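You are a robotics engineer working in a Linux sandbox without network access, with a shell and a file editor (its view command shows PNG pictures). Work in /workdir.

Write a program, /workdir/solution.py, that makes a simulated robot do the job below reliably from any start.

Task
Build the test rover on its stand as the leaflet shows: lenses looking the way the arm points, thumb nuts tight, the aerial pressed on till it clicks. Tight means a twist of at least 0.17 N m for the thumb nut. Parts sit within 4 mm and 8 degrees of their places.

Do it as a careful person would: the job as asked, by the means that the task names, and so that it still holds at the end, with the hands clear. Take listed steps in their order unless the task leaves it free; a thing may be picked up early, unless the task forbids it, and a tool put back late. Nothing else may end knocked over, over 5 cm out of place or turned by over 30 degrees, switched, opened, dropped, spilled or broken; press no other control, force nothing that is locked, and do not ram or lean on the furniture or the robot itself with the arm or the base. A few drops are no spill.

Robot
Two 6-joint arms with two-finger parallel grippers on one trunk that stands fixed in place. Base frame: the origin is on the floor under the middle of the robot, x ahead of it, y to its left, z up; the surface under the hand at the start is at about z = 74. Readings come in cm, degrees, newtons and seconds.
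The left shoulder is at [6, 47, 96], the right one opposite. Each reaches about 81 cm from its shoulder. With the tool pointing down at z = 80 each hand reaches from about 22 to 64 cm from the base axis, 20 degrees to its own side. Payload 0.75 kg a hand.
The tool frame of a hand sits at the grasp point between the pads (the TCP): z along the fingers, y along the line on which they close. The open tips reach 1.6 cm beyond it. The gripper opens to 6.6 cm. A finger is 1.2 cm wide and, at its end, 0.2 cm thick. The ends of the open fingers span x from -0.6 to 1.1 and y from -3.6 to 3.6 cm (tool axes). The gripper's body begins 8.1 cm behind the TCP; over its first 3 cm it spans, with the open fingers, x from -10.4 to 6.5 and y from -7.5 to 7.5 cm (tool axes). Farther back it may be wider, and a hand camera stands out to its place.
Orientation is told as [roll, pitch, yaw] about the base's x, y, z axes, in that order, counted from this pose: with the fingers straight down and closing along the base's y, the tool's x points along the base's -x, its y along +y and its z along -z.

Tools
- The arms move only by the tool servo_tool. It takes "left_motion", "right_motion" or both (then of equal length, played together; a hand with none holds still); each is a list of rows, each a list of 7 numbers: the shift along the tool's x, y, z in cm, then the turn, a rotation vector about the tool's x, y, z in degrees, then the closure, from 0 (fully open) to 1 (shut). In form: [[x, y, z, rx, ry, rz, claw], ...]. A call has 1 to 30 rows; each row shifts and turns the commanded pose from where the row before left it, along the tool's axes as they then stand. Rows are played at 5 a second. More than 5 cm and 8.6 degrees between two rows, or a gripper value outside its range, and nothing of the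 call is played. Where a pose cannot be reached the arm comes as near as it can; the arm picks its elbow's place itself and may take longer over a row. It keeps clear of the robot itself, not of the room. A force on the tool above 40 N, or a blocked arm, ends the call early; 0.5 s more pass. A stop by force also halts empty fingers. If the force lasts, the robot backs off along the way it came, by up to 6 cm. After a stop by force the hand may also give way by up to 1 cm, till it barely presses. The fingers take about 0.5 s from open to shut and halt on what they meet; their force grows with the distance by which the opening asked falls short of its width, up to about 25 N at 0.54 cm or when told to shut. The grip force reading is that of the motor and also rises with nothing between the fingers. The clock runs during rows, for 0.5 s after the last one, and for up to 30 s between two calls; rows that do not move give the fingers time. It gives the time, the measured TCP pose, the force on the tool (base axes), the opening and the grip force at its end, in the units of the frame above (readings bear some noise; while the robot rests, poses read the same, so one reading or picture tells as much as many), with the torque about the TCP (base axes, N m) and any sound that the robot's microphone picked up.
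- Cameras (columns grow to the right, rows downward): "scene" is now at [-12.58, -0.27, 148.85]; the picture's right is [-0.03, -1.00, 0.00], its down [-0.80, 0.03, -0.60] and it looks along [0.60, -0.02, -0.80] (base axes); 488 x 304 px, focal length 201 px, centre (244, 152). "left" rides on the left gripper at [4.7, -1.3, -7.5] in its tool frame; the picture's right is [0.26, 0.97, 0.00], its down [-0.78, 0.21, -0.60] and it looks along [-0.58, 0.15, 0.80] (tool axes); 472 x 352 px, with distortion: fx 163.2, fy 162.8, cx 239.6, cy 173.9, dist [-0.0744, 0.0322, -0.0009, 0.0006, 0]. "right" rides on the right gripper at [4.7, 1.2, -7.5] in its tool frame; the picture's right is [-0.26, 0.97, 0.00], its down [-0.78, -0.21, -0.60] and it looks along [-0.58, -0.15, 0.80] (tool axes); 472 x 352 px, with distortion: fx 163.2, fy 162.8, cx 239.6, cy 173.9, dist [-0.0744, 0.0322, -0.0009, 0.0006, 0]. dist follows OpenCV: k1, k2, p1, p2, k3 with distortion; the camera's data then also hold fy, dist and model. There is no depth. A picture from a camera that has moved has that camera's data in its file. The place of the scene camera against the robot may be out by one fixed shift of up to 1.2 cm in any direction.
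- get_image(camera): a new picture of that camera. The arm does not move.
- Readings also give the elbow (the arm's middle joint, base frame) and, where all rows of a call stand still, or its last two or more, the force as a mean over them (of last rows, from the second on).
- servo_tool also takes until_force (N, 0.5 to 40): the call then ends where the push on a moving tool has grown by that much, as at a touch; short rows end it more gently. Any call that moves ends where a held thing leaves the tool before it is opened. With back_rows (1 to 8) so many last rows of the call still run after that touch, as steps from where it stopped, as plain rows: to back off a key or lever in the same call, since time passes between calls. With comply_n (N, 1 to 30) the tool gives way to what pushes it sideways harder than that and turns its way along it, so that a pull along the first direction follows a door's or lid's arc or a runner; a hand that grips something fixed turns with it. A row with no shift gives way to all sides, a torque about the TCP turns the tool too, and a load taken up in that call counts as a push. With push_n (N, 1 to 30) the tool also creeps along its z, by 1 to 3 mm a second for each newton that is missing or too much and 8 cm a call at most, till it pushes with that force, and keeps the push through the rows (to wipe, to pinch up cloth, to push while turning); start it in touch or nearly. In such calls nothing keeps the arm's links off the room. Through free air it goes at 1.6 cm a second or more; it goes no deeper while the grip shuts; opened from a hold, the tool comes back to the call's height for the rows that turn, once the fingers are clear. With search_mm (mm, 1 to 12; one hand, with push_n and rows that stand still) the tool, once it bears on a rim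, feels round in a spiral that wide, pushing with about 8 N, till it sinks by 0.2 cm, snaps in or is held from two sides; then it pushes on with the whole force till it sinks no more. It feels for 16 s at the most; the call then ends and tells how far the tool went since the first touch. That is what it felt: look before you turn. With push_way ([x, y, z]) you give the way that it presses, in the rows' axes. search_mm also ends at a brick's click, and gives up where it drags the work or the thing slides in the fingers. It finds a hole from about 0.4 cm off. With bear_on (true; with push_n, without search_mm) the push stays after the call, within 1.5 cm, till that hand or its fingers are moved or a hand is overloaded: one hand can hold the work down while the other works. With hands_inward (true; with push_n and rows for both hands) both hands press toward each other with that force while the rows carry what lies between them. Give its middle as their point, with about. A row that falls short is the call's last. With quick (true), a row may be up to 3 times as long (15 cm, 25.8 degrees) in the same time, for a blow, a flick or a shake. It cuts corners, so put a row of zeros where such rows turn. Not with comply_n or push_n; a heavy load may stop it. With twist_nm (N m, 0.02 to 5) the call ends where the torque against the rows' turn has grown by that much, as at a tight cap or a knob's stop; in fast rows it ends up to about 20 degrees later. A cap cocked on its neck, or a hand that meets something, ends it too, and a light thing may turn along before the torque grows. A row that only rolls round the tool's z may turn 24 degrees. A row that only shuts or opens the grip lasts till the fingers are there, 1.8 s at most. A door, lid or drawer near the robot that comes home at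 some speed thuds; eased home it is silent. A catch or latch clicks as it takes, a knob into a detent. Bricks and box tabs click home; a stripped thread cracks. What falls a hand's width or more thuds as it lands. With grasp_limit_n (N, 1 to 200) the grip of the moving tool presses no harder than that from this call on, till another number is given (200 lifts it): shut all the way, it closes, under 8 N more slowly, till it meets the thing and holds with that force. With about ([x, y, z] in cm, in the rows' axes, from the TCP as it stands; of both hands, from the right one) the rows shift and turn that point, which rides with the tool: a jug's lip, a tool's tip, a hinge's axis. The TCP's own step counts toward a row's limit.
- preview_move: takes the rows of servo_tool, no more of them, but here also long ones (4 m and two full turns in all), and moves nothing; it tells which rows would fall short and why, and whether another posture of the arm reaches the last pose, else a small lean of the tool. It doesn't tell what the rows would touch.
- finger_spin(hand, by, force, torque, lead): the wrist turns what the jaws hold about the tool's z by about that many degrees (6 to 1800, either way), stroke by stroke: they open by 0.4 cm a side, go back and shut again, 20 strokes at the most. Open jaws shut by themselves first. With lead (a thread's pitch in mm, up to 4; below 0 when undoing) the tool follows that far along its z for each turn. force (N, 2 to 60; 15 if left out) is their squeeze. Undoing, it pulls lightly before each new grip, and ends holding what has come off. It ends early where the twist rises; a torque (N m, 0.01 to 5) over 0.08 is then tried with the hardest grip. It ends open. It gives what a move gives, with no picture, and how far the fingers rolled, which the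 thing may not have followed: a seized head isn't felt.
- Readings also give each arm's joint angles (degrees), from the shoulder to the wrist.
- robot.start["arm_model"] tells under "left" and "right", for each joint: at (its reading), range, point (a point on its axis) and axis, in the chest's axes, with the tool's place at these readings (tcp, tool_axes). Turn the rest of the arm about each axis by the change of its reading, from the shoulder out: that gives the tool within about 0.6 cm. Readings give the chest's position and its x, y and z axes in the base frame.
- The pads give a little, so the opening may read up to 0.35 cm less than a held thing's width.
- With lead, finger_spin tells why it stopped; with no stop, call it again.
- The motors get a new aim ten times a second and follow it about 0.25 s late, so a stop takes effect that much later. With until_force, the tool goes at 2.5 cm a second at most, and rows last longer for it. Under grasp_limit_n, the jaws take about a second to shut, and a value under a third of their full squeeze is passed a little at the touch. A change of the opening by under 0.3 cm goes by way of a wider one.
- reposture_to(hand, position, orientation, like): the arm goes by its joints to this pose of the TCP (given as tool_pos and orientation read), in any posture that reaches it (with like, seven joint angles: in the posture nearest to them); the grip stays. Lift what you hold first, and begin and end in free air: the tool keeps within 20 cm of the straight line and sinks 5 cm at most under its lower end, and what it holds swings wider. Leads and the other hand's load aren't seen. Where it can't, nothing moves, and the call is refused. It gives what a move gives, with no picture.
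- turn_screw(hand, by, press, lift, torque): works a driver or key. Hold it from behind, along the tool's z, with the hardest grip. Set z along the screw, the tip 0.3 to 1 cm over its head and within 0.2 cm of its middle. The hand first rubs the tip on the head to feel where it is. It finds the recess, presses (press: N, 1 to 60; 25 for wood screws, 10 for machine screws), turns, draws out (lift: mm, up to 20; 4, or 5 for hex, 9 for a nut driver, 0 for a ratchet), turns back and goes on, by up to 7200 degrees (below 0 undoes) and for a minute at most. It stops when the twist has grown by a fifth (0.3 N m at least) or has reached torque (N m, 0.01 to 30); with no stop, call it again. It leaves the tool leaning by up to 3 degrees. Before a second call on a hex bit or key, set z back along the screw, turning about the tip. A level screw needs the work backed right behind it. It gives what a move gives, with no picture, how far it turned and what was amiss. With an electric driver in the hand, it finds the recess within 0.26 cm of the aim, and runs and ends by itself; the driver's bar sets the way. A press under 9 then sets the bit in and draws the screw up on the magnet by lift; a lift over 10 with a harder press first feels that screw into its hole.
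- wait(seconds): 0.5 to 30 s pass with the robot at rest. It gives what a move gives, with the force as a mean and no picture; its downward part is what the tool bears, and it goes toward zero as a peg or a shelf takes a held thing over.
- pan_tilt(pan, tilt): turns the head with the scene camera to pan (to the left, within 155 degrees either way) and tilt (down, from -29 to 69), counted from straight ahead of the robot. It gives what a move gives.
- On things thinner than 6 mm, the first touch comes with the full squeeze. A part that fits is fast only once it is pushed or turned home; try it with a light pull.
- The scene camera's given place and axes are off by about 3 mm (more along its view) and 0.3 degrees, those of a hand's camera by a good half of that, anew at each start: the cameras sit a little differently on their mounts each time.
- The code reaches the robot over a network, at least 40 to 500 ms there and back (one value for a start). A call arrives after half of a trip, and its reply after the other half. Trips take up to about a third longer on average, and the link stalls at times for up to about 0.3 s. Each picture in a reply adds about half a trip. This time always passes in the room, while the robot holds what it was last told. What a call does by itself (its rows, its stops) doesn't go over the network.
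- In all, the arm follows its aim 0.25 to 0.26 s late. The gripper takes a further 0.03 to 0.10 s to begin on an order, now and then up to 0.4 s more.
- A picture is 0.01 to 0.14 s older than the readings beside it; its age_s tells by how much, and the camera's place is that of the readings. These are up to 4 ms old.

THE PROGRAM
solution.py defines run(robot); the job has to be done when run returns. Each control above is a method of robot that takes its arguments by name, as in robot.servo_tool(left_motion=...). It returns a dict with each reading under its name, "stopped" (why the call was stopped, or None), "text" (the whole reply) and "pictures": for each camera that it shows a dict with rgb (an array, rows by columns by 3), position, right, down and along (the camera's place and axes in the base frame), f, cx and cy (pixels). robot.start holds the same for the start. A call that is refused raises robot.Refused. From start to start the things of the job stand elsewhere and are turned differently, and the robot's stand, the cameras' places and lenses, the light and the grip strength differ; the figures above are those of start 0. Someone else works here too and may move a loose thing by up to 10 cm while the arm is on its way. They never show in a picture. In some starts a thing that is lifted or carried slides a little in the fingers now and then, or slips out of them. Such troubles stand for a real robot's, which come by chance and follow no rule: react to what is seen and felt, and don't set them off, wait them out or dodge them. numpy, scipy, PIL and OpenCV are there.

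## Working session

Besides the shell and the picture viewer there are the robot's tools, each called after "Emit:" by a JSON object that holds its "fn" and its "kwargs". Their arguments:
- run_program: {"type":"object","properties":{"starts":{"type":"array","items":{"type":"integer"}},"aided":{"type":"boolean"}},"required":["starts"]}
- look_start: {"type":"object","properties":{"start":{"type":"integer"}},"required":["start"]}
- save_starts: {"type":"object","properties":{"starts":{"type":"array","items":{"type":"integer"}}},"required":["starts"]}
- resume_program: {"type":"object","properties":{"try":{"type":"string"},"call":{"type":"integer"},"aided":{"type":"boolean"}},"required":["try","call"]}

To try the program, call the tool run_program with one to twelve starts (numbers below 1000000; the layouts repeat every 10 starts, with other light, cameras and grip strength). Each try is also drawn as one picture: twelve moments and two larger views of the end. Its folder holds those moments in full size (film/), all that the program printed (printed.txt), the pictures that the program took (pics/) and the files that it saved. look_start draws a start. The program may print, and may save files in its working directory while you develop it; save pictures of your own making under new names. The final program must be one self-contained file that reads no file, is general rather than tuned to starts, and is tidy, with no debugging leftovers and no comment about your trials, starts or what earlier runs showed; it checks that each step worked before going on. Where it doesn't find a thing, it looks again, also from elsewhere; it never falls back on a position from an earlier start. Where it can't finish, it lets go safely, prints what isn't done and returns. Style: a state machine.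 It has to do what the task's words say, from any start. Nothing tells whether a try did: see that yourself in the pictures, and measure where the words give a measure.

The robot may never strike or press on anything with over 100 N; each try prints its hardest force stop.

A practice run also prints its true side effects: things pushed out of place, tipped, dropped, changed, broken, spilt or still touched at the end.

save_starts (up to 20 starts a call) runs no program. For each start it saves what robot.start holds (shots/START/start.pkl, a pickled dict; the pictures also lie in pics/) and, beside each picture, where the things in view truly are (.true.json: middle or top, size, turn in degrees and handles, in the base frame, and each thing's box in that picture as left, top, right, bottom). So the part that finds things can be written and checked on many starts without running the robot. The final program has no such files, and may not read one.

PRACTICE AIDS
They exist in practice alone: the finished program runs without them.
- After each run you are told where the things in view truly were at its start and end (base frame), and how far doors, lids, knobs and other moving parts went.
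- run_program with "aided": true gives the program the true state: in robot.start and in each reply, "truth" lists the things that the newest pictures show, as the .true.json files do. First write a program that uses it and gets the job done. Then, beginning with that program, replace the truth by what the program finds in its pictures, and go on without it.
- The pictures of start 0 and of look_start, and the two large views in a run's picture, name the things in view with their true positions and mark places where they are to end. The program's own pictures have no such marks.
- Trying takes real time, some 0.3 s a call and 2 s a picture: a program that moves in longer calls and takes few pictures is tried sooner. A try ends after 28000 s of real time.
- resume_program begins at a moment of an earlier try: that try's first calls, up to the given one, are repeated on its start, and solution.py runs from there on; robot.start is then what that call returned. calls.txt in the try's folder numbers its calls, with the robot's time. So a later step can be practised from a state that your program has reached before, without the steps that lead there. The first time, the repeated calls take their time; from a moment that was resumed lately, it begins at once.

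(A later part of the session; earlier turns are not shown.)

Emit:
{"fn": "run_program", "kwargs": {"starts": [208,209,210,211,212,213,214,215,216,217]}}

```text
start 208: the program ran to its end; ended at 1041 s after 619 calls; force stops 0; side effects: none; picture: runs/048_start208/film.png
truly, at the start (base frame, cm): rover chassis middle [37.0, 30.0, 78.1], turned -90.0 degrees; wheel leg middle [40.5, 9.3, 79.8], turned 2.0 degrees; wheel leg middle [51.8, 30.7, 80.4], turned -90.0 degrees; wheel leg middle [51.8, 22.7, 80.4], turned -90.0 degrees; wheel leg middle [47.5, 45.4, 79.8], turned 8.0 degrees; wheel leg middle [58.2, 30.7, 80.4], turned 90.0 degrees; wheel leg middle [58.2, 22.7, 80.4], turned 90.0 degrees; rover battery middle [39.5, -9.2, 76.5], turned -80.0 degrees; rover computer middle [29.6, -21.3, 76.5], turned 17.0 degrees; rover deck middle [55.5, -35.3, 76.3], turned -90.0 degrees; solar wing middle [42.3, -25.8, 76.7], turned -90.0 degrees; solar wing middle [42.3, -40.3, 76.7], turned -90.0 degrees; camera mast middle [34.0, 14.7, 80.8], turned -90.0 degrees; camera head middle [31.5, 4.0, 76.7], turned 54.0 degrees; dish aerial middle [40.5, 0.5, 77.3], turned 89.0 degrees; coring arm middle [26.1, -30.1, 74.9], turned -55.0 degrees
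truly, at the end (base frame, cm): rover chassis middle [50.4, -2.4, 82.6], turned -90.0 degrees; wheel leg middle [58.3, -9.5, 80.5], turned 90.0 degrees; wheel leg middle [42.6, 6.1, 80.5], turned -90.0 degrees; wheel leg middle [42.6, -1.7, 80.5], turned -90.0 degrees; wheel leg middle [42.6, -9.6, 80.5], turned -90.0 degrees; wheel leg middle [60.1, 32.7, 78.4], turned 141.0 degrees; wheel leg middle [58.3, 6.1, 80.5], turned 90.0 degrees; rover battery middle [33.1, -39.3, 76.5], turned -90.0 degrees; rover computer middle [29.6, -21.3, 76.5], turned 17.0 degrees; rover deck middle [55.5, -35.3, 76.3], turned -90.0 degrees; solar wing middle [42.3, -25.8, 76.7], turned -90.0 degrees; solar wing middle [42.3, -40.3, 76.7], turned -90.0 degrees; camera mast middle [34.0, 14.7, 80.8], turned -90.0 degrees; camera head middle [31.5, 4.0, 76.7], turned 54.0 degrees; dish aerial middle [34.0, -2.2, 77.3], turned 94.0 degrees; coring arm middle [26.1, -30.1, 74.9], turned -55.0 degrees
478 s, chassis: fitted
580 s, wheel leg: fitted
610 s, wheel leg: set_down failed, stopped in row 1 (left hand): the held thing left the tool; the commanded pose is now the measured one
646 s, wheel leg: plan failed, no way to bring it there
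711 s, wheel leg: fitted
766 s, wheel leg: fitted
824 s, wheel leg: fitted
910 s, wheel leg: fitted
923 s, wheel leg: plan failed, no way to bring it there
935 s, wheel leg: plan failed, no way to bring it there
948 s, wheel leg: plan failed, no way to bring it there
962 s, wheel leg: plan failed, no way to bring it there
975 s, wheel leg: plan failed, no way to bring it there
988 s, wheel leg: plan failed, no way to bring it there
1004 s, wheel leg: plan failed, no way to bring it there
1020 s, wheel leg: plan failed, no way to bring it there
Not done: 1 x wheel leg
Not done: 1 x battery
Not done: 1 x computer
Not done: 1 x coring arm
Not done: 1 x deck
Not done: 2 x thumb nut
Not done: 2 x solar wing
Not done: 1 x mast
Not done: 1 x red aerial
Not done: 1 x dish
Not done: 1 x camera head

start 209: the program ran to its end; ended at 1941 s after 1286 calls; force stops 0; side effects: none; picture: runs/048_start209/film.png
truly, at the start (base frame, cm): rover chassis middle [39.8, 28.6, 78.1], turned -110.0 degrees; wheel leg middle [56.8, 33.7, 80.4], turned -90.0 degrees; wheel leg middle [56.8, 25.7, 80.4], turned -90.0 degrees; wheel leg middle [56.8, 17.7, 80.4], turned -90.0 degrees; wheel leg middle [63.2, 33.7, 80.4], turned 90.0 degrees; wheel leg middle [63.2, 25.7, 80.4], turned 90.0 degrees; wheel leg middle [55.9, 42.0, 78.8], turned -107.0 degrees; rover battery middle [37.9, -51.1, 76.5], turned -42.0 degrees; rover computer middle [33.2, -34.1, 76.3], turned 19.0 degrees; rover deck middle [60.5, -40.3, 76.3], turned -90.0 degrees; solar wing middle [47.3, -30.8, 76.7], turned -90.0 degrees; solar wing middle [47.3, -45.3, 76.7], turned -90.0 degrees; camera mast middle [39.0, 9.7, 80.8], turned -90.0 degrees; camera head middle [45.5, -1.2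, 76.7], turned -28.0 degrees; dish aerial middle [32.0, 6.6, 76.3], turned -12.0 degrees; coring arm middle [33.9, -17.7, 76.6], turned -13.0 degrees
truly, at the end (base frame, cm): rover chassis middle [55.4, -7.4, 82.6], turned -90.0 degrees; wheel leg middle [63.2, -14.5, 80.5], turned 90.0 degrees; wheel leg middle [47.5, 1.1, 80.5], turned -90.0 degrees; wheel leg middle [47.5, -6.7, 80.5], turned -90.0 degrees; wheel leg middle [63.3, 1.0, 80.5], turned 90.0 degrees; wheel leg middle [63.2, -6.7, 80.5], turned 90.0 degrees; wheel leg middle [47.5, -14.5, 80.5], turned -90.0 degrees; rover deck middle [55.3, -6.8, 85.3], turned -90.0 degrees; solar wing middle [47.3, -30.8, 76.7], turned -90.0 degrees; solar wing middle [47.3, -45.3, 76.7], turned -90.0 degrees; camera mast middle [39.0, 9.7, 80.8], turned -90.0 degrees; camera head middle [50.4, 23.5, 76.7], turned 0.0 degrees; dish aerial middle [32.0, 6.6, 76.3], turned -12.0 degrees; coring arm middle [55.3, -20.5, 83.2], turned 0.0 degrees; thumb nut middle [55.4, 1.9, 85.3], turned 71.0 degrees; thumb nut middle [55.3, -15.3, 85.3], turned 64.0 degrees
220 s, chassis: fitted
288 s, wheel leg: fitted
376 s, wheel leg: fitted
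583 s, wheel leg: fitted
659 s, wheel leg: fitted
707 s, wheel leg: fitted
772 s, wheel leg: fitted
829 s, battery: fitted
875 s, computer: fitted
933 s, coring arm: fitted
995 s, deck: fitted
1102 s, thumb nut: fitted
1330 s, thumb nut: holds 0.20 N m
1406 s, thumb nut: fitted
1712 s, thumb nut: tighten failed, the nut does not get tight
1734 s, thumb nut: tighten failed, it does not sit
1750 s, thumb nut: plan failed, no way to bring it there
1766 s, thumb nut: plan failed, no way to bring it there
1784 s, thumb nut: plan failed, no way to bring it there
1804 s, thumb nut: plan failed, no way to bring it there
1844 s, thumb nut: pick failed, the part is not where it was
1874 s, thumb nut: plan failed, no way to bring it there
1899 s, thumb nut: plan failed, no way to bring it there
1933 s, thumb nut: plan failed, no way to bring it there
Not done: 1 x thumb nut
Not done: 2 x solar wing
Not done: 1 x mast
Not done: 1 x red aerial
Not done: 1 x dish
Not done: 1 x camera head

start 210: the program ran to its end; ended at 2417 s after 1628 calls; force stops 0; side effects: none; picture: runs/048_start210/film.png
truly, at the start (base frame, cm): rover chassis middle [41.9, 15.0, 78.1], turned -90.0 degrees; wheel leg middle [66.8, 22.5, 79.9], turned -7.0 degrees; wheel leg middle [56.8, 15.7, 80.4], turned -90.0 degrees; wheel leg middle [50.5, 5.3, 78.9], turned -174.0 degrees; wheel leg middle [53.5, 33.0, 78.8], turned -23.0 degrees; wheel leg middle [63.2, 15.7, 80.4], turned 90.0 degrees; wheel leg middle [63.2, 7.7, 80.4], turned 90.0 degrees; rover battery middle [44.5, -26.9, 76.5], turned -56.0 degrees; rover computer middle [38.3, -52.0, 76.5], turned 82.0 degrees; rover deck middle [60.5, -50.3, 76.3], turned -90.0 degrees; solar wing middle [47.3, -40.8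, 76.7], turned -90.0 degrees; solar wing middle [47.3, -55.3, 76.7], turned -90.0 degrees; camera mast middle [39.0, -0.3, 80.8], turned -90.0 degrees; camera head middle [34.1, -10.0, 76.7], turned 167.0 degrees; dish aerial middle [32.3, -20.4, 76.3], turned -112.0 degrees; coring arm middle [35.8, -32.2, 75.9], turned 116.0 degrees
truly, at the end (base frame, cm): rover chassis middle [55.5, -17.5, 82.6], turned -91.0 degrees; wheel leg middle [47.5, -24.6, 80.5], turned -91.0 degrees; wheel leg middle [47.7, -9.0, 80.5], turned -91.0 degrees; wheel leg middle [63.2, -24.7, 80.5], turned 89.0 degrees; wheel leg middle [47.6, -16.8, 80.5], turned -91.0 degrees; wheel leg middle [63.3, -17.0, 80.5], turned 89.0 degrees; wheel leg middle [63.4, -9.2, 80.5], turned 89.0 degrees; rover deck middle [55.6, -16.9, 85.3], turned -91.0 degrees; solar wing middle [47.2, -16.8, 85.8], turned -91.0 degrees; solar wing middle [64.0, -17.0, 85.8], turned 89.0 degrees; camera mast middle [52.5, -21.6, 90.2], turned -1.0 degrees; camera head middle [52.6, -22.0, 96.5], turned -90.0 degrees; dish aerial middle [58.7, -12.5, 86.7], turned 3.0 degrees; coring arm middle [55.3, -30.6, 83.2], turned -1.0 degrees; thumb nut middle [55.6, -8.3, 85.3], turned 88.0 degrees; thumb nut middle [55.4, -25.5, 85.3], turned -28.0 degrees
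314 s, chassis: fitted
390 s, wheel leg: fitted
492 s, wheel leg: fitted
706 s, wheel leg: fitted
847 s, wheel leg: fitted
981 s, wheel leg: fitted
1039 s, wheel leg: fitted
1099 s, computer: fitted
1154 s, battery: fitted
1249 s, coring arm: fitted
1312 s, deck: fitted
1378 s, thumb nut: fitted
1652 s, thumb nut: holds 0.17 N m
1719 s, thumb nut: fitted
2049 s, thumb nut: holds 0.17 N m
2099 s, solar wing: fitted
2153 s, solar wing: fitted
2211 s, dish: fitted
2274 s, red aerial: fitted
2344 s, mast: fitted
2406 s, camera head: fitted

start 211: the program ran to its end; ended at 3012 s after 1903 calls; force stops 0; side effects: none; picture: runs/048_start211/film.png
truly, at the start (base frame, cm): rover chassis middle [42.0, 35.0, 78.1], turned -90.0 degrees; wheel leg middle [56.8, 43.7, 80.4], turned -90.0 degrees; wheel leg middle [56.8, 35.7, 80.4], turned -90.0 degrees; wheel leg middle [58.4, 19.6, 79.8], turned -154.0 degrees; wheel leg middle [63.2, 43.7, 80.4], turned 90.0 degrees; wheel leg middle [63.2, 35.7, 80.4], turned 90.0 degrees; wheel leg middle [63.2, 27.7, 80.4], turned 90.0 degrees; rover battery middle [34.1, -34.8, 76.5], turned 20.0 degrees; rover computer middle [38.5, -25.3, 76.5], turned -90.0 degrees; rover deck middle [60.5, -30.3, 76.3], turned -90.0 degrees; solar wing middle [47.3, -20.8, 76.7], turned -90.0 degrees; solar wing middle [47.3, -35.3, 76.7], turned -90.0 degrees; camera mast middle [39.0, 19.7, 80.8], turned -90.0 degrees; camera head middle [45.6, 17.0, 76.7], turned -89.0 degrees; dish aerial middle [43.7, -1.5, 77.3], turned -88.0 degrees; coring arm middle [32.4, 15.9, 75.0], turned 61.0 degrees
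truly, at the end (base frame, cm): rover chassis middle [55.1, 2.4, 82.6], turned -92.0 degrees; wheel leg middle [46.9, -4.4, 80.5], turned -92.0 degrees; wheel leg middle [47.5, 11.2, 80.5], turned -92.0 degrees; wheel leg middle [47.2, 3.4, 80.5], turned -92.0 degrees; wheel leg middle [62.6, -5.0, 80.5], turned 88.0 degrees; rover deck middle [55.1, 3.1, 85.3], turned -92.0 degrees; solar wing middle [46.7, 3.4, 85.8], turned -92.0 degrees; solar wing middle [63.6, 2.8, 85.8], turned 88.0 degrees; camera mast middle [51.9, -1.5, 90.2], turned -2.0 degrees; camera head middle [51.9, -1.9, 96.5], turned -94.0 degrees; dish aerial middle [58.3, 7.5, 86.7], turned 73.0 degrees; coring arm middle [54.5, -10.7, 83.2], turned -2.0 degrees; thumb nut middle [55.4, 11.7, 85.3], turned -6.0 degrees; thumb nut middle [54.7, -5.5, 85.3], turned 170.0 degrees; whip aerial middle [51.9, 7.7, 88.4], turned 28.0 degrees
215 s, dish: pick failed, the part is not where it was
636 s, chassis: fitted
845 s, wheel leg: fitted
907 s, wheel leg: fitted
963 s, wheel leg: fitted
1032 s, wheel leg: fitted
1087 s, wheel leg: fitted
1156 s, wheel leg: fitted
1248 s, battery: fitted
1309 s, computer: fitted
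1414 s, coring arm: fitted
1534 s, deck: fitted
1635 s, thumb nut: fitted
1938 s, thumb nut: tighten failed, something is in the way
1981 s, thumb nut: holds 0.20 N m
2018 s, thumb nut: pick failed, something is in the way
2194 s, thumb nut: fitted
2436 s, thumb nut: holds 0.20 N m
2583 s, solar wing: fitted
2681 s, solar wing: fitted
2787 s, dish: fitted
2856 s, red aerial: fitted
2926 s, mast: fitted
2998 s, camera head: fitted

start 212: the program ran to its end; ended at 3194 s after 1796 calls; force stops 0; side effects: none; picture: runs/048_start212/film.png
truly, at the start (base frame, cm): rover chassis middle [40.4, 28.7, 78.1], turned -132.0 degrees; wheel leg middle [57.8, 41.3, 78.8], turned -177.0 degrees; wheel leg middle [47.7, 11.2, 79.8], turned 93.0 degrees; wheel leg middle [63.0, 9.1, 79.8], turned 167.0 degrees; wheel leg middle [63.2, 33.7, 80.4], turned 90.0 degrees; wheel leg middle [63.2, 25.7, 80.4], turned 90.0 degrees; wheel leg middle [63.2, 17.7, 80.4], turned 90.0 degrees; rover battery middle [36.6, -49.5, 76.5], turned -150.0 degrees; rover computer middle [44.0, -20.1, 76.5], turned -179.0 degrees; rover deck middle [60.5, -40.3, 76.3], turned -90.0 degrees; solar wing middle [47.3, -30.8, 76.7], turned -90.0 degrees; solar wing middle [47.3, -45.3, 76.7], turned -90.0 degrees; camera mast middle [39.0, 9.7, 80.8], turned -90.0 degrees; camera head middle [45.1, -7.4, 76.7], turned 86.0 degrees; dish aerial middle [34.8, -7.0, 77.3], turned 42.0 degrees; coring arm middle [35.7, -26.6, 75.9], turned -31.0 degrees
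truly, at the end (base frame, cm): rover chassis middle [55.5, -7.4, 82.6], turned -90.0 degrees; wheel leg middle [47.6, -6.8, 80.5], turned -90.0 degrees; wheel leg middle [63.4, -14.5, 80.5], turned 90.0 degrees; wheel leg middle [47.6, 1.0, 80.5], turned -90.0 degrees; wheel leg middle [63.3, 1.1, 80.5], turned 90.0 degrees; wheel leg middle [63.3, -6.7, 80.5], turned 90.0 degrees; wheel leg middle [47.7, -14.6, 80.5], turned -90.0 degrees; rover deck middle [55.5, -6.7, 85.3], turned -89.0 degrees; solar wing middle [47.1, -6.8, 85.8], turned -89.0 degrees; solar wing middle [63.9, -6.6, 85.8], turned 91.0 degrees; camera mast middle [52.6, -11.4, 90.2], turned -89.0 degrees; camera head middle [52.6, -11.8, 96.5], turned -88.0 degrees; dish aerial middle [58.5, -2.2, 86.7], turned 83.0 degrees; coring arm middle [55.5, -20.5, 83.2], turned 0.0 degrees; thumb nut middle [55.4, 1.8, 85.3], turned 152.0 degrees; thumb nut middle [55.5, -15.4, 85.3], turned -162.0 degrees
695 s, chassis: fitted
792 s, wheel leg: fitted
1020 s, wheel leg: fitted
1287 s, wheel leg: fitted
1368 s, wheel leg: fitted
1480 s, wheel leg: fitted
1561 s, wheel leg: fitted
1631 s, battery: fitted
1704 s, computer: fit failed, it has turned in the fingers
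1724 s, computer: set_down failed, it has turned in the fingers
1765 s, computer: fitted
1889 s, coring arm: fitted
1968 s, deck: fitted
2053 s, thumb nut: fitted
2383 s, thumb nut: holds 0.20 N m
2458 s, thumb nut: fitted
2685 s, thumb nut: holds 0.20 N m
2813 s, solar wing: fitted
2873 s, solar wing: fitted
2939 s, dish: fitted
3009 s, red aerial: fitted
3048 s, mast: pick failed, it has turned in the fingers
3099 s, mast: fitted
3176 s, camera head: fitted

start 213: the program ran to its end; ended at 2355 s after 1747 calls; force stops 0; side effects: none; picture: runs/048_start213/film.png
truly, at the start (base frame, cm): rover chassis middle [37.0, 30.0, 78.1], turned -90.0 degrees; wheel leg middle [49.7, 41.4, 79.8], turned 169.0 degrees; wheel leg middle [51.8, 30.7, 80.4], turned -90.0 degrees; wheel leg middle [48.0, 14.5, 77.4], turned -100.0 degrees; wheel leg middle [58.2, 38.7, 80.4], turned 90.0 degrees; wheel leg middle [58.2, 30.7, 80.4], turned 90.0 degrees; wheel leg middle [58.2, 22.7, 80.4], turned 90.0 degrees; rover battery middle [31.3, -43.4, 76.5], turned 147.0 degrees; rover computer middle [39.8, -12.0, 76.5], turned -129.0 degrees; rover deck middle [55.5, -35.3, 76.3], turned -90.0 degrees; solar wing middle [42.3, -25.8, 76.7], turned -90.0 degrees; solar wing middle [42.3, -40.3, 76.7], turned -90.0 degrees; camera mast middle [34.0, 14.7, 80.8], turned -90.0 degrees; camera head middle [38.5, 1.8, 76.7], turned 54.0 degrees; dish aerial middle [39.3, 14.6, 77.3], turned -13.0 degrees; coring arm middle [30.1, -13.3, 75.9], turned -46.0 degrees
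truly, at the end (base frame, cm): rover chassis middle [50.6, -2.4, 82.6], turned -90.0 degrees; wheel leg middle [42.7, -9.5, 80.5], turned -90.0 degrees; wheel leg middle [42.7, -1.7, 80.5], turned -90.0 degrees; wheel leg middle [58.4, -9.6, 80.5], turned 90.0 degrees; wheel leg middle [42.7, 6.1, 80.5], turned -90.0 degrees; wheel leg middle [58.5, 6.0, 80.5], turned 90.0 degrees; rover deck middle [50.6, -1.7, 85.3], turned -90.0 degrees; solar wing middle [42.1, -1.6, 85.8], turned -90.0 degrees; solar wing middle [59.0, -1.7, 85.8], turned 90.0 degrees; camera mast middle [47.5, -6.4, 90.2], turned 0.0 degrees; camera head middle [47.6, -6.8, 96.5], turned -89.0 degrees; dish aerial middle [53.6, 2.8, 86.7], turned -1.0 degrees; coring arm middle [50.5, -15.5, 83.2], turned 0.0 degrees; thumb nut middle [50.5, -10.3, 85.3], turned -110.0 degrees; thumb nut middle [50.6, 6.9, 85.3], turned -101.0 degrees; whip aerial middle [47.2, 2.8, 88.4], turned 30.0 degrees
311 s, chassis: fitted
413 s, wheel leg: fitted
472 s, wheel leg: fitted
524 s, wheel leg: fitted
572 s, wheel leg: fitted
624 s, wheel leg: fitted
699 s, wheel leg: fitted
752 s, battery: fitted
813 s, computer: fitted
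881 s, coring arm: fitted
902 s, deck: pick failed, the part is not where it was
951 s, deck: fitted
1078 s, thumb nut: fitted
1319 s, thumb nut: tighten failed, the nut does not get tight
1406 s, thumb nut: tighten failed, the nut does not get tight
1484 s, thumb nut: holds 0.12 N m, then the fingers slip: it may not be tight
1557 s, thumb nut: fitted
1840 s, thumb nut: tighten failed, the nut does not get tight
1906 s, thumb nut: tighten failed, the nut does not get tight
2001 s, thumb nut: holds 0.17 N m
2044 s, solar wing: fitted
2085 s, solar wing: fitted
2136 s, dish: fitted
2198 s, red aerial: fitted
2250 s, mast: fitted
2337 s, camera head: fitted

start 214: the program ran to its end; ended at 1956 s after 1309 calls; force stops 0; side effects: none; picture: runs/048_start214/film.png
truly, at the start (base frame, cm): rover chassis middle [44.9, 9.4, 78.1], turned -85.0 degrees; wheel leg middle [56.8, 13.7, 80.4], turned -90.0 degrees; wheel leg middle [56.8, 5.7, 80.4], turned -90.0 degrees; wheel leg middle [56.8, -2.3, 80.4], turned -90.0 degrees; wheel leg middle [57.2, 22.0, 78.8], turned -93.0 degrees; wheel leg middle [63.2, 5.7, 80.4], turned 90.0 degrees; wheel leg middle [63.2, -2.3, 80.4], turned 90.0 degrees; rover battery middle [36.0, -62.0, 76.5], turned 19.0 degrees; rover computer middle [44.8, -25.7, 76.5], turned 4.0 degrees; rover deck middle [60.5, -60.3, 76.3], turned -90.0 degrees; solar wing middle [46.9, -56.7, 76.4], turned -112.0 degrees; solar wing middle [38.1, -74.3, 75.2], turned -88.0 degrees; camera mast middle [39.0, -10.3, 80.8], turned -90.0 degrees; camera head middle [45.6, -18.5, 76.7], turned 145.0 degrees; dish aerial middle [33.0, -39.2, 76.3], turned -4.0 degrees; coring arm middle [47.2, -38.9, 75.9], turned 153.0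 degrees
truly, at the end (base frame, cm): rover chassis middle [55.5, -27.5, 82.6], turned -90.0 degrees; wheel leg middle [63.4, -19.0, 80.5], turned 90.0 degrees; wheel leg middle [47.6, -26.7, 80.5], turned -90.0 degrees; wheel leg middle [47.7, -18.9, 80.5], turned -90.0 degrees; wheel leg middle [47.6, -34.5, 80.5], turned -90.0 degrees; wheel leg middle [63.3, -34.6, 80.5], turned 90.0 degrees; rover deck middle [55.4, -26.9, 85.3], turned -91.0 degrees; solar wing middle [47.0, -26.8, 85.8], turned -91.0 degrees; solar wing middle [63.9, -27.0, 85.8], turned 89.0 degrees; camera mast middle [52.4, -31.5, 90.2], turned -1.0 degrees; camera head middle [52.4, -31.9, 96.5], turned -90.0 degrees; dish aerial middle [58.5, -22.4, 86.7], turned 173.0 degrees; coring arm middle [55.4, -40.5, 83.2], turned 0.0 degrees; thumb nut middle [55.4, -35.4, 85.3], turned -109.0 degrees; thumb nut middle [55.5, -18.2, 85.3], turned 118.0 degrees; whip aerial middle [52.1, -22.3, 88.4], turned 90.0 degrees
110 s, computer: pick failed, the part is not where it was
366 s, chassis: fitted
470 s, wheel leg: fitted
555 s, wheel leg: fitted
722 s, wheel leg: fitted
765 s, wheel leg: fitted
819 s, wheel leg: fitted
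870 s, wheel leg: fitted
924 s, battery: fitted
978 s, computer: fitted
1039 s, coring arm: fitted
1095 s, deck: fitted
1150 s, thumb nut: fitted
1350 s, thumb nut: holds 0.20 N m
1405 s, thumb nut: fitted
1582 s, thumb nut: holds 0.20 N m
1642 s, solar wing: fitted
1704 s, solar wing: fitted
1759 s, dish: fitted
1817 s, red aerial: fitted
1879 s, mast: fitted
1943 s, camera head: fitted

start 215: the program ran to its end; ended at 2634 s after 1773 calls; force stops 0; side effects: none; picture: runs/048_start215/film.png
truly, at the start (base frame, cm): rover chassis middle [42.0, 15.0, 78.1], turned -90.0 degrees; wheel leg middle [56.8, 23.7, 80.4], turned -90.0 degrees; wheel leg middle [53.8, 12.6, 80.4], turned 133.0 degrees; wheel leg middle [45.2, -7.2, 79.8], turned -92.0 degrees; wheel leg middle [49.4, 31.5, 78.8], turned 97.0 degrees; wheel leg middle [65.0, 24.2, 80.4], turned -5.0 degrees; wheel leg middle [63.2, 7.7, 80.4], turned 90.0 degrees; rover battery middle [34.8, -60.1, 76.5], turned -112.0 degrees; rover computer middle [56.4, -33.4, 76.5], turned 115.0 degrees; rover deck middle [60.5, -50.3, 76.3], turned -90.0 degrees; solar wing middle [47.3, -40.8, 76.7], turned -90.0 degrees; solar wing middle [46.9, -56.0, 76.7], turned 84.0 degrees; camera mast middle [39.0, -0.3, 80.8], turned -90.0 degrees; camera head middle [36.4, -10.5, 76.7], turned -143.0 degrees; dish aerial middle [44.7, -23.2, 77.3], turned 87.0 degrees; coring arm middle [38.7, -35.0, 75.9], turned -107.0 degrees
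truly, at the end (base frame, cm): rover chassis middle [55.4, -17.4, 82.6], turned -90.0 degrees; wheel leg middle [47.5, -16.8, 80.5], turned -90.0 degrees; wheel leg middle [63.3, -24.5, 80.5], turned 90.0 degrees; wheel leg middle [47.5, -24.5, 80.5], turned -90.0 degrees; wheel leg middle [47.6, -9.0, 80.5], turned -90.0 degrees; wheel leg middle [63.3, -16.7, 80.5], turned 90.0 degrees; wheel leg middle [63.3, -9.0, 80.5], turned 90.0 degrees; rover deck middle [55.3, -16.8, 85.3], turned -90.0 degrees; solar wing middle [46.9, -16.8, 85.8], turned -90.0 degrees; solar wing middle [63.8, -16.8, 85.8], turned 90.0 degrees; camera mast middle [52.3, -21.5, 90.2], turned 0.0 degrees; camera head middle [52.4, -21.9, 96.5], turned -89.0 degrees; dish aerial middle [58.3, -12.3, 86.7], turned -38.0 degrees; coring arm middle [55.4, -30.5, 83.2], turned 0.0 degrees; thumb nut middle [55.4, -8.2, 85.3], turned -49.0 degrees; thumb nut middle [55.4, -25.4, 85.3], turned -83.0 degrees
406 s, chassis: fitted
508 s, wheel leg: fitted
602 s, wheel leg: fitted
681 s, wheel leg: fitted
867 s, wheel leg: fitted
1004 s, wheel leg: fit failed, it has turned in the fingers
1040 s, wheel leg: hand_over failed, the grip missed
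1130 s, wheel leg: fitted
1205 s, wheel leg: fitted
1263 s, battery: fitted
1344 s, computer: fitted
1434 s, coring arm: fitted
1498 s, deck: fitted
1561 s, thumb nut: fitted
1946 s, thumb nut: holds 0.18 N m
2016 s, thumb nut: fitted
2280 s, thumb nut: holds 0.19 N m
2349 s, solar wing: fitted
2399 s, solar wing: fitted
2448 s, red aerial: fitted
2507 s, mast: fitted
2566 s, dish: fitted
2622 s, camera head: fitted

start 216: the program ran to its end; ended at 3150 s after 2080 calls; force stops 0; side effects: none; picture: runs/048_start216/film.png
truly, at the start (base frame, cm): rover chassis middle [34.5, 33.9, 78.1], turned 73.0 degrees; wheel leg middle [52.1, 47.5, 78.8], turned 10.0 degrees; wheel leg middle [49.1, 37.5, 80.4], turned 109.0 degrees; wheel leg middle [47.5, 13.0, 77.8], turned -99.0 degrees; wheel leg middle [58.2, 38.7, 80.4], turned 90.0 degrees; wheel leg middle [58.2, 30.7, 80.4], turned 90.0 degrees; wheel leg middle [58.2, 22.7, 80.4], turned 90.0 degrees; rover battery middle [51.4, -20.2, 76.5], turned -16.0 degrees; rover computer middle [30.9, -49.4, 76.1], turned -83.0 degrees; rover deck middle [55.5, -35.3, 76.3], turned -90.0 degrees; solar wing middle [42.3, -25.8, 76.7], turned -90.0 degrees; solar wing middle [42.3, -40.3, 76.7], turned -90.0 degrees; camera mast middle [34.0, 14.7, 80.8], turned -90.0 degrees; camera head middle [36.8, 9.1, 76.7], turned 119.0 degrees; dish aerial middle [39.7, -15.9, 77.3], turned 177.0 degrees; coring arm middle [29.5, -32.7, 75.9], turned 23.0 degrees
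truly, at the end (base frame, cm): rover chassis middle [50.5, -2.5, 82.6], turned -91.0 degrees; wheel leg middle [42.5, -9.5, 80.5], turned -91.0 degrees; wheel leg middle [42.6, -1.7, 80.5], turned -91.0 degrees; wheel leg middle [58.2, -9.7, 80.5], turned 89.0 degrees; wheel leg middle [58.3, -1.9, 80.5], turned 89.0 degrees; wheel leg middle [42.7, 6.1, 80.5], turned -91.0 degrees; wheel leg middle [58.4, 5.9, 80.5], turned 89.0 degrees; rover deck middle [50.4, -1.7, 85.3], turned -90.0 degrees; solar wing middle [42.0, -1.7, 85.8], turned -90.0 degrees; solar wing middle [58.9, -1.8, 85.8], turned 90.0 degrees; camera mast middle [47.4, -6.4, 90.2], turned -1.0 degrees; camera head middle [47.4, -6.8, 96.5], turned -91.0 degrees; dish aerial middle [53.5, 2.7, 86.7], turned 148.0 degrees; coring arm middle [50.3, -15.5, 83.2], turned -1.0 degrees; thumb nut middle [50.4, -10.4, 85.3], turned 104.0 degrees; thumb nut middle [50.6, 6.8, 85.3], turned -53.0 degrees
617 s, mast: set_down failed, out of reach
884 s, mast: set_down failed, it does not go in
951 s, thumb nut: pick failed, the part is not where it was
1298 s, chassis: fitted
1362 s, wheel leg: fitted
1466 s, wheel leg: fitted
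1538 s, wheel leg: fitted
1647 s, wheel leg: fitted
1705 s, wheel leg: fitted
1778 s, wheel leg: fitted
1844 s, battery: fitted
1901 s, computer: fitted
2012 s, coring arm: fitted
2079 s, deck: fitted
2153 s, thumb nut: fitted
2386 s, thumb nut: holds 0.20 N m
2454 s, thumb nut: fitted
2682 s, thumb nut: holds 0.20 N m
2748 s, solar wing: fitted
2825 s, solar wing: fitted
2882 s, dish: fitted
2941 s, red aerial: fitted
3044 s, mast: fitted
3130 s, camera head: fitted

start 217: the program ran to its end; ended at 2260 s after 1566 calls; force stops 0; side effects: none; picture: runs/048_start217/film.png
truly, at the start (base frame, cm): rover chassis middle [39.5, 19.6, 78.1], turned -129.0 degrees; wheel leg middle [56.8, 23.7, 80.4], turned -90.0 degrees; wheel leg middle [56.8, 15.7, 80.4], turned -90.0 degrees; wheel leg middle [47.6, -0.3, 79.8], turned 13.0 degrees; wheel leg middle [63.2, 23.7, 80.4], turned 90.0 degrees; wheel leg middle [63.2, 15.7, 80.4], turned 90.0 degrees; wheel leg middle [63.2, 7.7, 80.4], turned 90.0 degrees; rover battery middle [34.0, -64.1, 76.2], turned 79.0 degrees; rover computer middle [37.4, -41.1, 76.5], turned -13.0 degrees; rover deck middle [60.5, -50.3, 76.3], turned -90.0 degrees; solar wing middle [47.3, -40.8, 76.7], turned -90.0 degrees; solar wing middle [45.3, -59.5, 76.1], turned 68.0 degrees; camera mast middle [39.0, -0.3, 80.8], turned -90.0 degrees; camera head middle [35.8, -7.6, 76.7], turned 64.0 degrees; dish aerial middle [33.3, -17.3, 76.3], turned 40.0 degrees; coring arm middle [42.6, -20.7, 75.9], turned 95.0 degrees
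truly, at the end (base frame, cm): rover chassis middle [55.5, -17.5, 82.6], turned -91.0 degrees; wheel leg middle [47.7, -16.7, 80.5], turned -91.0 degrees; wheel leg middle [47.8, -8.9, 80.5], turned -91.0 degrees; wheel leg middle [47.5, -24.5, 80.5], turned -91.0 degrees; wheel leg middle [63.2, -24.7, 80.5], turned 89.0 degrees; wheel leg middle [63.4, -16.9, 80.5], turned 89.0 degrees; wheel leg middle [63.5, -9.2, 80.5], turned 89.0 degrees; rover deck middle [55.5, -16.7, 85.3], turned -91.0 degrees; solar wing middle [47.0, -16.6, 85.8], turned -91.0 degrees; solar wing middle [63.9, -16.8, 85.8], turned 89.0 degrees; camera mast middle [52.4, -21.3, 90.2], turned -1.0 degrees; camera head middle [52.4, -21.7, 96.5], turned -91.0 degrees; dish aerial middle [58.5, -12.3, 86.7], turned 163.0 degrees; coring arm middle [55.3, -30.6, 83.2], turned -1.0 degrees; thumb nut middle [55.4, -25.4, 85.3], turned -11.0 degrees; thumb nut middle [55.7, -8.2, 85.3], turned 25.0 degrees
281 s, chassis: fitted
376 s, wheel leg: fitted
523 s, wheel leg: fitted
737 s, wheel leg: fitted
800 s, wheel leg: fitted
864 s, wheel leg: fitted
934 s, wheel leg: fitted
986 s, battery: fitted
1046 s, computer: fitted
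1119 s, coring arm: fitted
1183 s, deck: fitted
1250 s, thumb nut: fitted
1539 s, thumb nut: holds 0.18 N m
1598 s, thumb nut: fitted
1859 s, thumb nut: holds 0.18 N m
1913 s, solar wing: fitted
1966 s, solar wing: fitted
2023 s, dish: fitted
2084 s, red aerial: click failed, it does not click
2121 s, red aerial: fitted
2195 s, mast: fitted
2249 s, camera head: fitted
```

```bash
cd /workdir; cp solution.py tmp/solution_048.py; cd runs/048_start209; ls | head; ls pics | wc -l; ls pics | tail -4; cat pics/$(ls pics | grep json | tail -1) | head -c 900; echo; grep -n get_image calls.txt | awk '{print NR": "$0}' | awk -F'[ :]+' '$4>1395 && $4<1770' | cut -c1-60 | tr '\n' ';'; echo; awk '$2>1405 && $2<1715' calls.txt | awk '{printf "%s%s ", $2, substr($4,1,1)}'; echo; cd ../048_start208;  grep -n get_image calls.txt | awk '{print NR": "$0}' | awk -F'[ :]+' '$4>578 && $4<650 || $4>1000' | cut -c1-60 | tr '\n' ';'; ls pics | tail -3
```

```text
calls.txt
film
film.png
pics
printed.txt
solution.py
590
876_right.json
876_right.png
881_right.json
881_right.png
{"position": [55.85, -20.9, 95.43], "right": [-0.9874, -0.1556, 0.0268], "down": [-0.086, 0.6726, 0.735], "along": [-0.1324, 0.7235, -0.6775], "f": 163.2, "cx": 239.6, "cy": 173.9, "fy": 162.8, "dist": [-0.0744, 0.0322, -0.0009, 0.0006, 0], "model": "radial", "age_s": 0.029}
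251: 994:994 1396.0 s get_image;252: 995:995 1396.4 s get_image;253: 998:998 1398.4 s get_image;254: 999:999 1398.7 s get_image;255: 1004:1004 1406.1 s get_image;256: 1008:1008 1415.4 s get_image;257: 1203:1203 1711.6 s get_image;258: 1206:1206 1717.0 s get_image;259: 1209:1209 1720.0 s get_image;260: 1211:1211 1722.5 s get_image;261: 1213:1213 1724.7 s get_image;262: 1215:1215 1726.8 s get_image;263: 1217:1217 1734.4 s get_image;264: 1219:1219 1742.4 s get_image;265: 1221:1221 1744.7 s get_image;266: 1223:1223 1750.4 s get_image;267: 1225:1225 1757.0 s get_image;268: 1227:1227 1759.2 s get_image;269: 1229:1229 1766.0 s get_image;
1406.0s 1406.1g 1407.7s 1414.5s 1415.3s 1415.4g 1417.0s 1417.8r 1418.7r 1420.2s 1423.6s 1424.6s 1426.8s 1427.6r 1428.4r 1429.4s 1432.5s 1433.5s 1435.8s 1436.6r 1437.4r 1439.0s 1442.0s 1443.0s 1445.4s 1446.2r 1447.0r 1448.5s 1451.9s 1452.9s 1455.1s 1456.0r 1456.8r 1458.4s 1461.5s 1462.5s 1464.7s 1465.5r 1466.3r 1467.3s 1471.5s 1472.6s 1474.8s 1475.6r 1476.4r 1477.4s 1481.0s 1482.0s 1484.2s 1485.1r 1485.9r 1486.9s 1490.4s 1491.4s 1493.6s 1494.5r 1495.3r 1496.8s 1499.8s 1500.8s 1503.2s 1504.0r 1504.8r 1506.3s 1509.5s 1510.5s 1513.2s 1514.0r 1514.8r 1516.3s 1519.4s 1520.4s 1522.6s 1523.4r 1524.2r 1525.1r 1526.1s 1529.5s 1530.5s 1532.7s 1533.5r 1534.3r 1535.4s 1538.8s 1539.8s 1542.0s 1542.8r 1543.6r 1545.1s 1549.5s 1550.5s 1552.8s 1553.6r 1554.4r 1555.4s 1559.6s 1560.6s 1562.8s 1563.7r 1564.5r 1565.5s 1568.5s 1569.5s 1571.7s 1572.5r 1573.4r 1574.4s 1577.8s 1578.8s 1581.0s 1581.8r 1582.7r 1583.7s 1587.3s 1588.3s 1590.5s 1591.3r 1592.1r 1593.1s 1596.1s 1597.1s 1599.3s 1600.2r 1601.0r 1602.0s 1605.0s 1606.0s 1608.3s 1609.1r 1609.9r 1611.0s 1614.0s 1615.0s 1617.4s 1618.2r 1619.0r 1620.5s 1623.5s 1624.5s 1626.8s 1627.6r 1628.4r 1629.4s 1632.4s 1633.4s 1635.6s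 1636.5r 1637.3r 1638.8s 1641.8s 1642.8s 1645.0s 1645.8r 1646.7r 1647.7s 1650.7s 1651.7s 1654.1s 1654.9r 1655.7r 1656.7s 1660.1s 1661.1s 1663.3s 1664.2r 1665.0r 1666.0s 1669.0s 1670.0s 1672.2s 1673.0r 1673.8r 1674.9s 1678.3s 1679.3s 1681.1s 1682.0r 1682.8r 1683.8s 1686.5s 1688.0s 1690.5s 1691.3r 1692.1r 1693.1s 1695.0s 1696.6s 1698.0s 1698.8r 1699.7r 1700.7s 1702.0s 1703.0s 1704.4s 1705.2r 1706.1r 1707.6s 1708.9s 1709.9s 1711.5s 1711.6g 1712.8r 
103: 343:343 580.6 s get_image;104: 347:347 592.5 s get_image;105: 350:350 595.3 s get_image;106: 360:360 607.9 s get_image;107: 367:367 620.2 s get_image;108: 369:369 623.4 s get_image;109: 371:371 628.7 s get_image;110: 373:373 634.8 s get_image;111: 375:375 637.7 s get_image;112: 377:377 646.6 s get_image;182: 605:605 1004.2 s get_image;183: 607:607 1009.5 s get_image;184: 609:609 1012.5 s get_image;185: 612:612 1020.7 s get_image;186: 614:614 1028.8 s get_image;187: 617:617 1036.1 s get_image;665_left.png
668_right.json
668_right.png
```

```bash
cd /workdir; wc -l src/*.py solution.py; ls runs/048_start208 runs/048_start208/pics | head -40; cat runs/048_start208/printed.txt; cat runs/048_start209/printed.txt
```

```text
   110 src/10_geometry.py
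   258 src/20_shapes.py
   136 src/30_models.py
   254 src/40_vision.py
   162 src/50_arm.py
   125 src/55_parts.py
   218 src/60_world.py
   300 src/65_find.py
   310 src/70_plan.py
   251 src/75_move.py
   103 src/78_scout.py
   497 src/80_build.py
  2714 solution.py
  5438 total
runs/048_start208:
calls.txt
film
film.png
pics
printed.txt
solution.py

runs/048_start208/pics:
000_left.json
000_left.png
000_right.json
000_right.png
000_scene.json
000_scene.png
007_scene.json
007_scene.png
009_left.json
009_left.png
013_right.json
013_right.png
017_left.json
017_left.png
020_left.json
020_left.png
022_left.json
022_left.png
024_left.json
024_left.png
027_left.json
027_left.png
030_left.json
030_left.png
032_left.json
032_left.png
035_left.json
035_left.png
039_right.json
039_right.png
041_right.json
478 s, chassis: fitted
580 s, wheel leg: fitted
610 s, wheel leg: set_down failed, stopped in row 1 (left hand): the held thing left the tool; the commanded pose is now the measured one
646 s, wheel leg: plan failed, no way to bring it there
711 s, wheel leg: fitted
766 s, wheel leg: fitted
824 s, wheel leg: fitted
910 s, wheel leg: fitted
923 s, wheel leg: plan failed, no way to bring it there
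935 s, wheel leg: plan failed, no way to bring it there
948 s, wheel leg: plan failed, no way to bring it there
962 s, wheel leg: plan failed, no way to bring it there
975 s, wheel leg: plan failed, no way to bring it there
988 s, wheel leg: plan failed, no way to bring it there
1004 s, wheel leg: plan failed, no way to bring it there
1020 s, wheel leg: plan failed, no way to bring it there
Not done: 1 x wheel leg
Not done: 1 x battery
Not done: 1 x computer
Not done: 1 x coring arm
Not done: 1 x deck
Not done: 2 x thumb nut
Not done: 2 x solar wing
Not done: 1 x mast
Not done: 1 x red aerial
Not done: 1 x dish
Not done: 1 x camera head
220 s, chassis: fitted
288 s, wheel leg: fitted
376 s, wheel leg: fitted
583 s, wheel leg: fitted
659 s, wheel leg: fitted
707 s, wheel leg: fitted
772 s, wheel leg: fitted
829 s, battery: fitted
875 s, computer: fitted
933 s, coring arm: fitted
995 s, deck: fitted
1102 s, thumb nut: fitted
1330 s, thumb nut: holds 0.20 N m
1406 s, thumb nut: fitted
1712 s, thumb nut: tighten failed, the nut does not get tight
1734 s, thumb nut: tighten failed, it does not sit
1750 s, thumb nut: plan failed, no way to bring it there
1766 s, thumb nut: plan failed, no way to bring it there
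1784 s, thumb nut: plan failed, no way to bring it there
1804 s, thumb nut: plan failed, no way to bring it there
1844 s, thumb nut: pick failed, the part is not where it was
1874 s, thumb nut: plan failed, no way to bring it there
1899 s, thumb nut: plan failed, no way to bring it there
1933 s, thumb nut: plan failed, no way to bring it there
Not done: 1 x thumb nut
Not done: 2 x solar wing
Not done: 1 x mast
Not done: 1 x red aerial
Not done: 1 x dish
Not done: 1 x camera head
```

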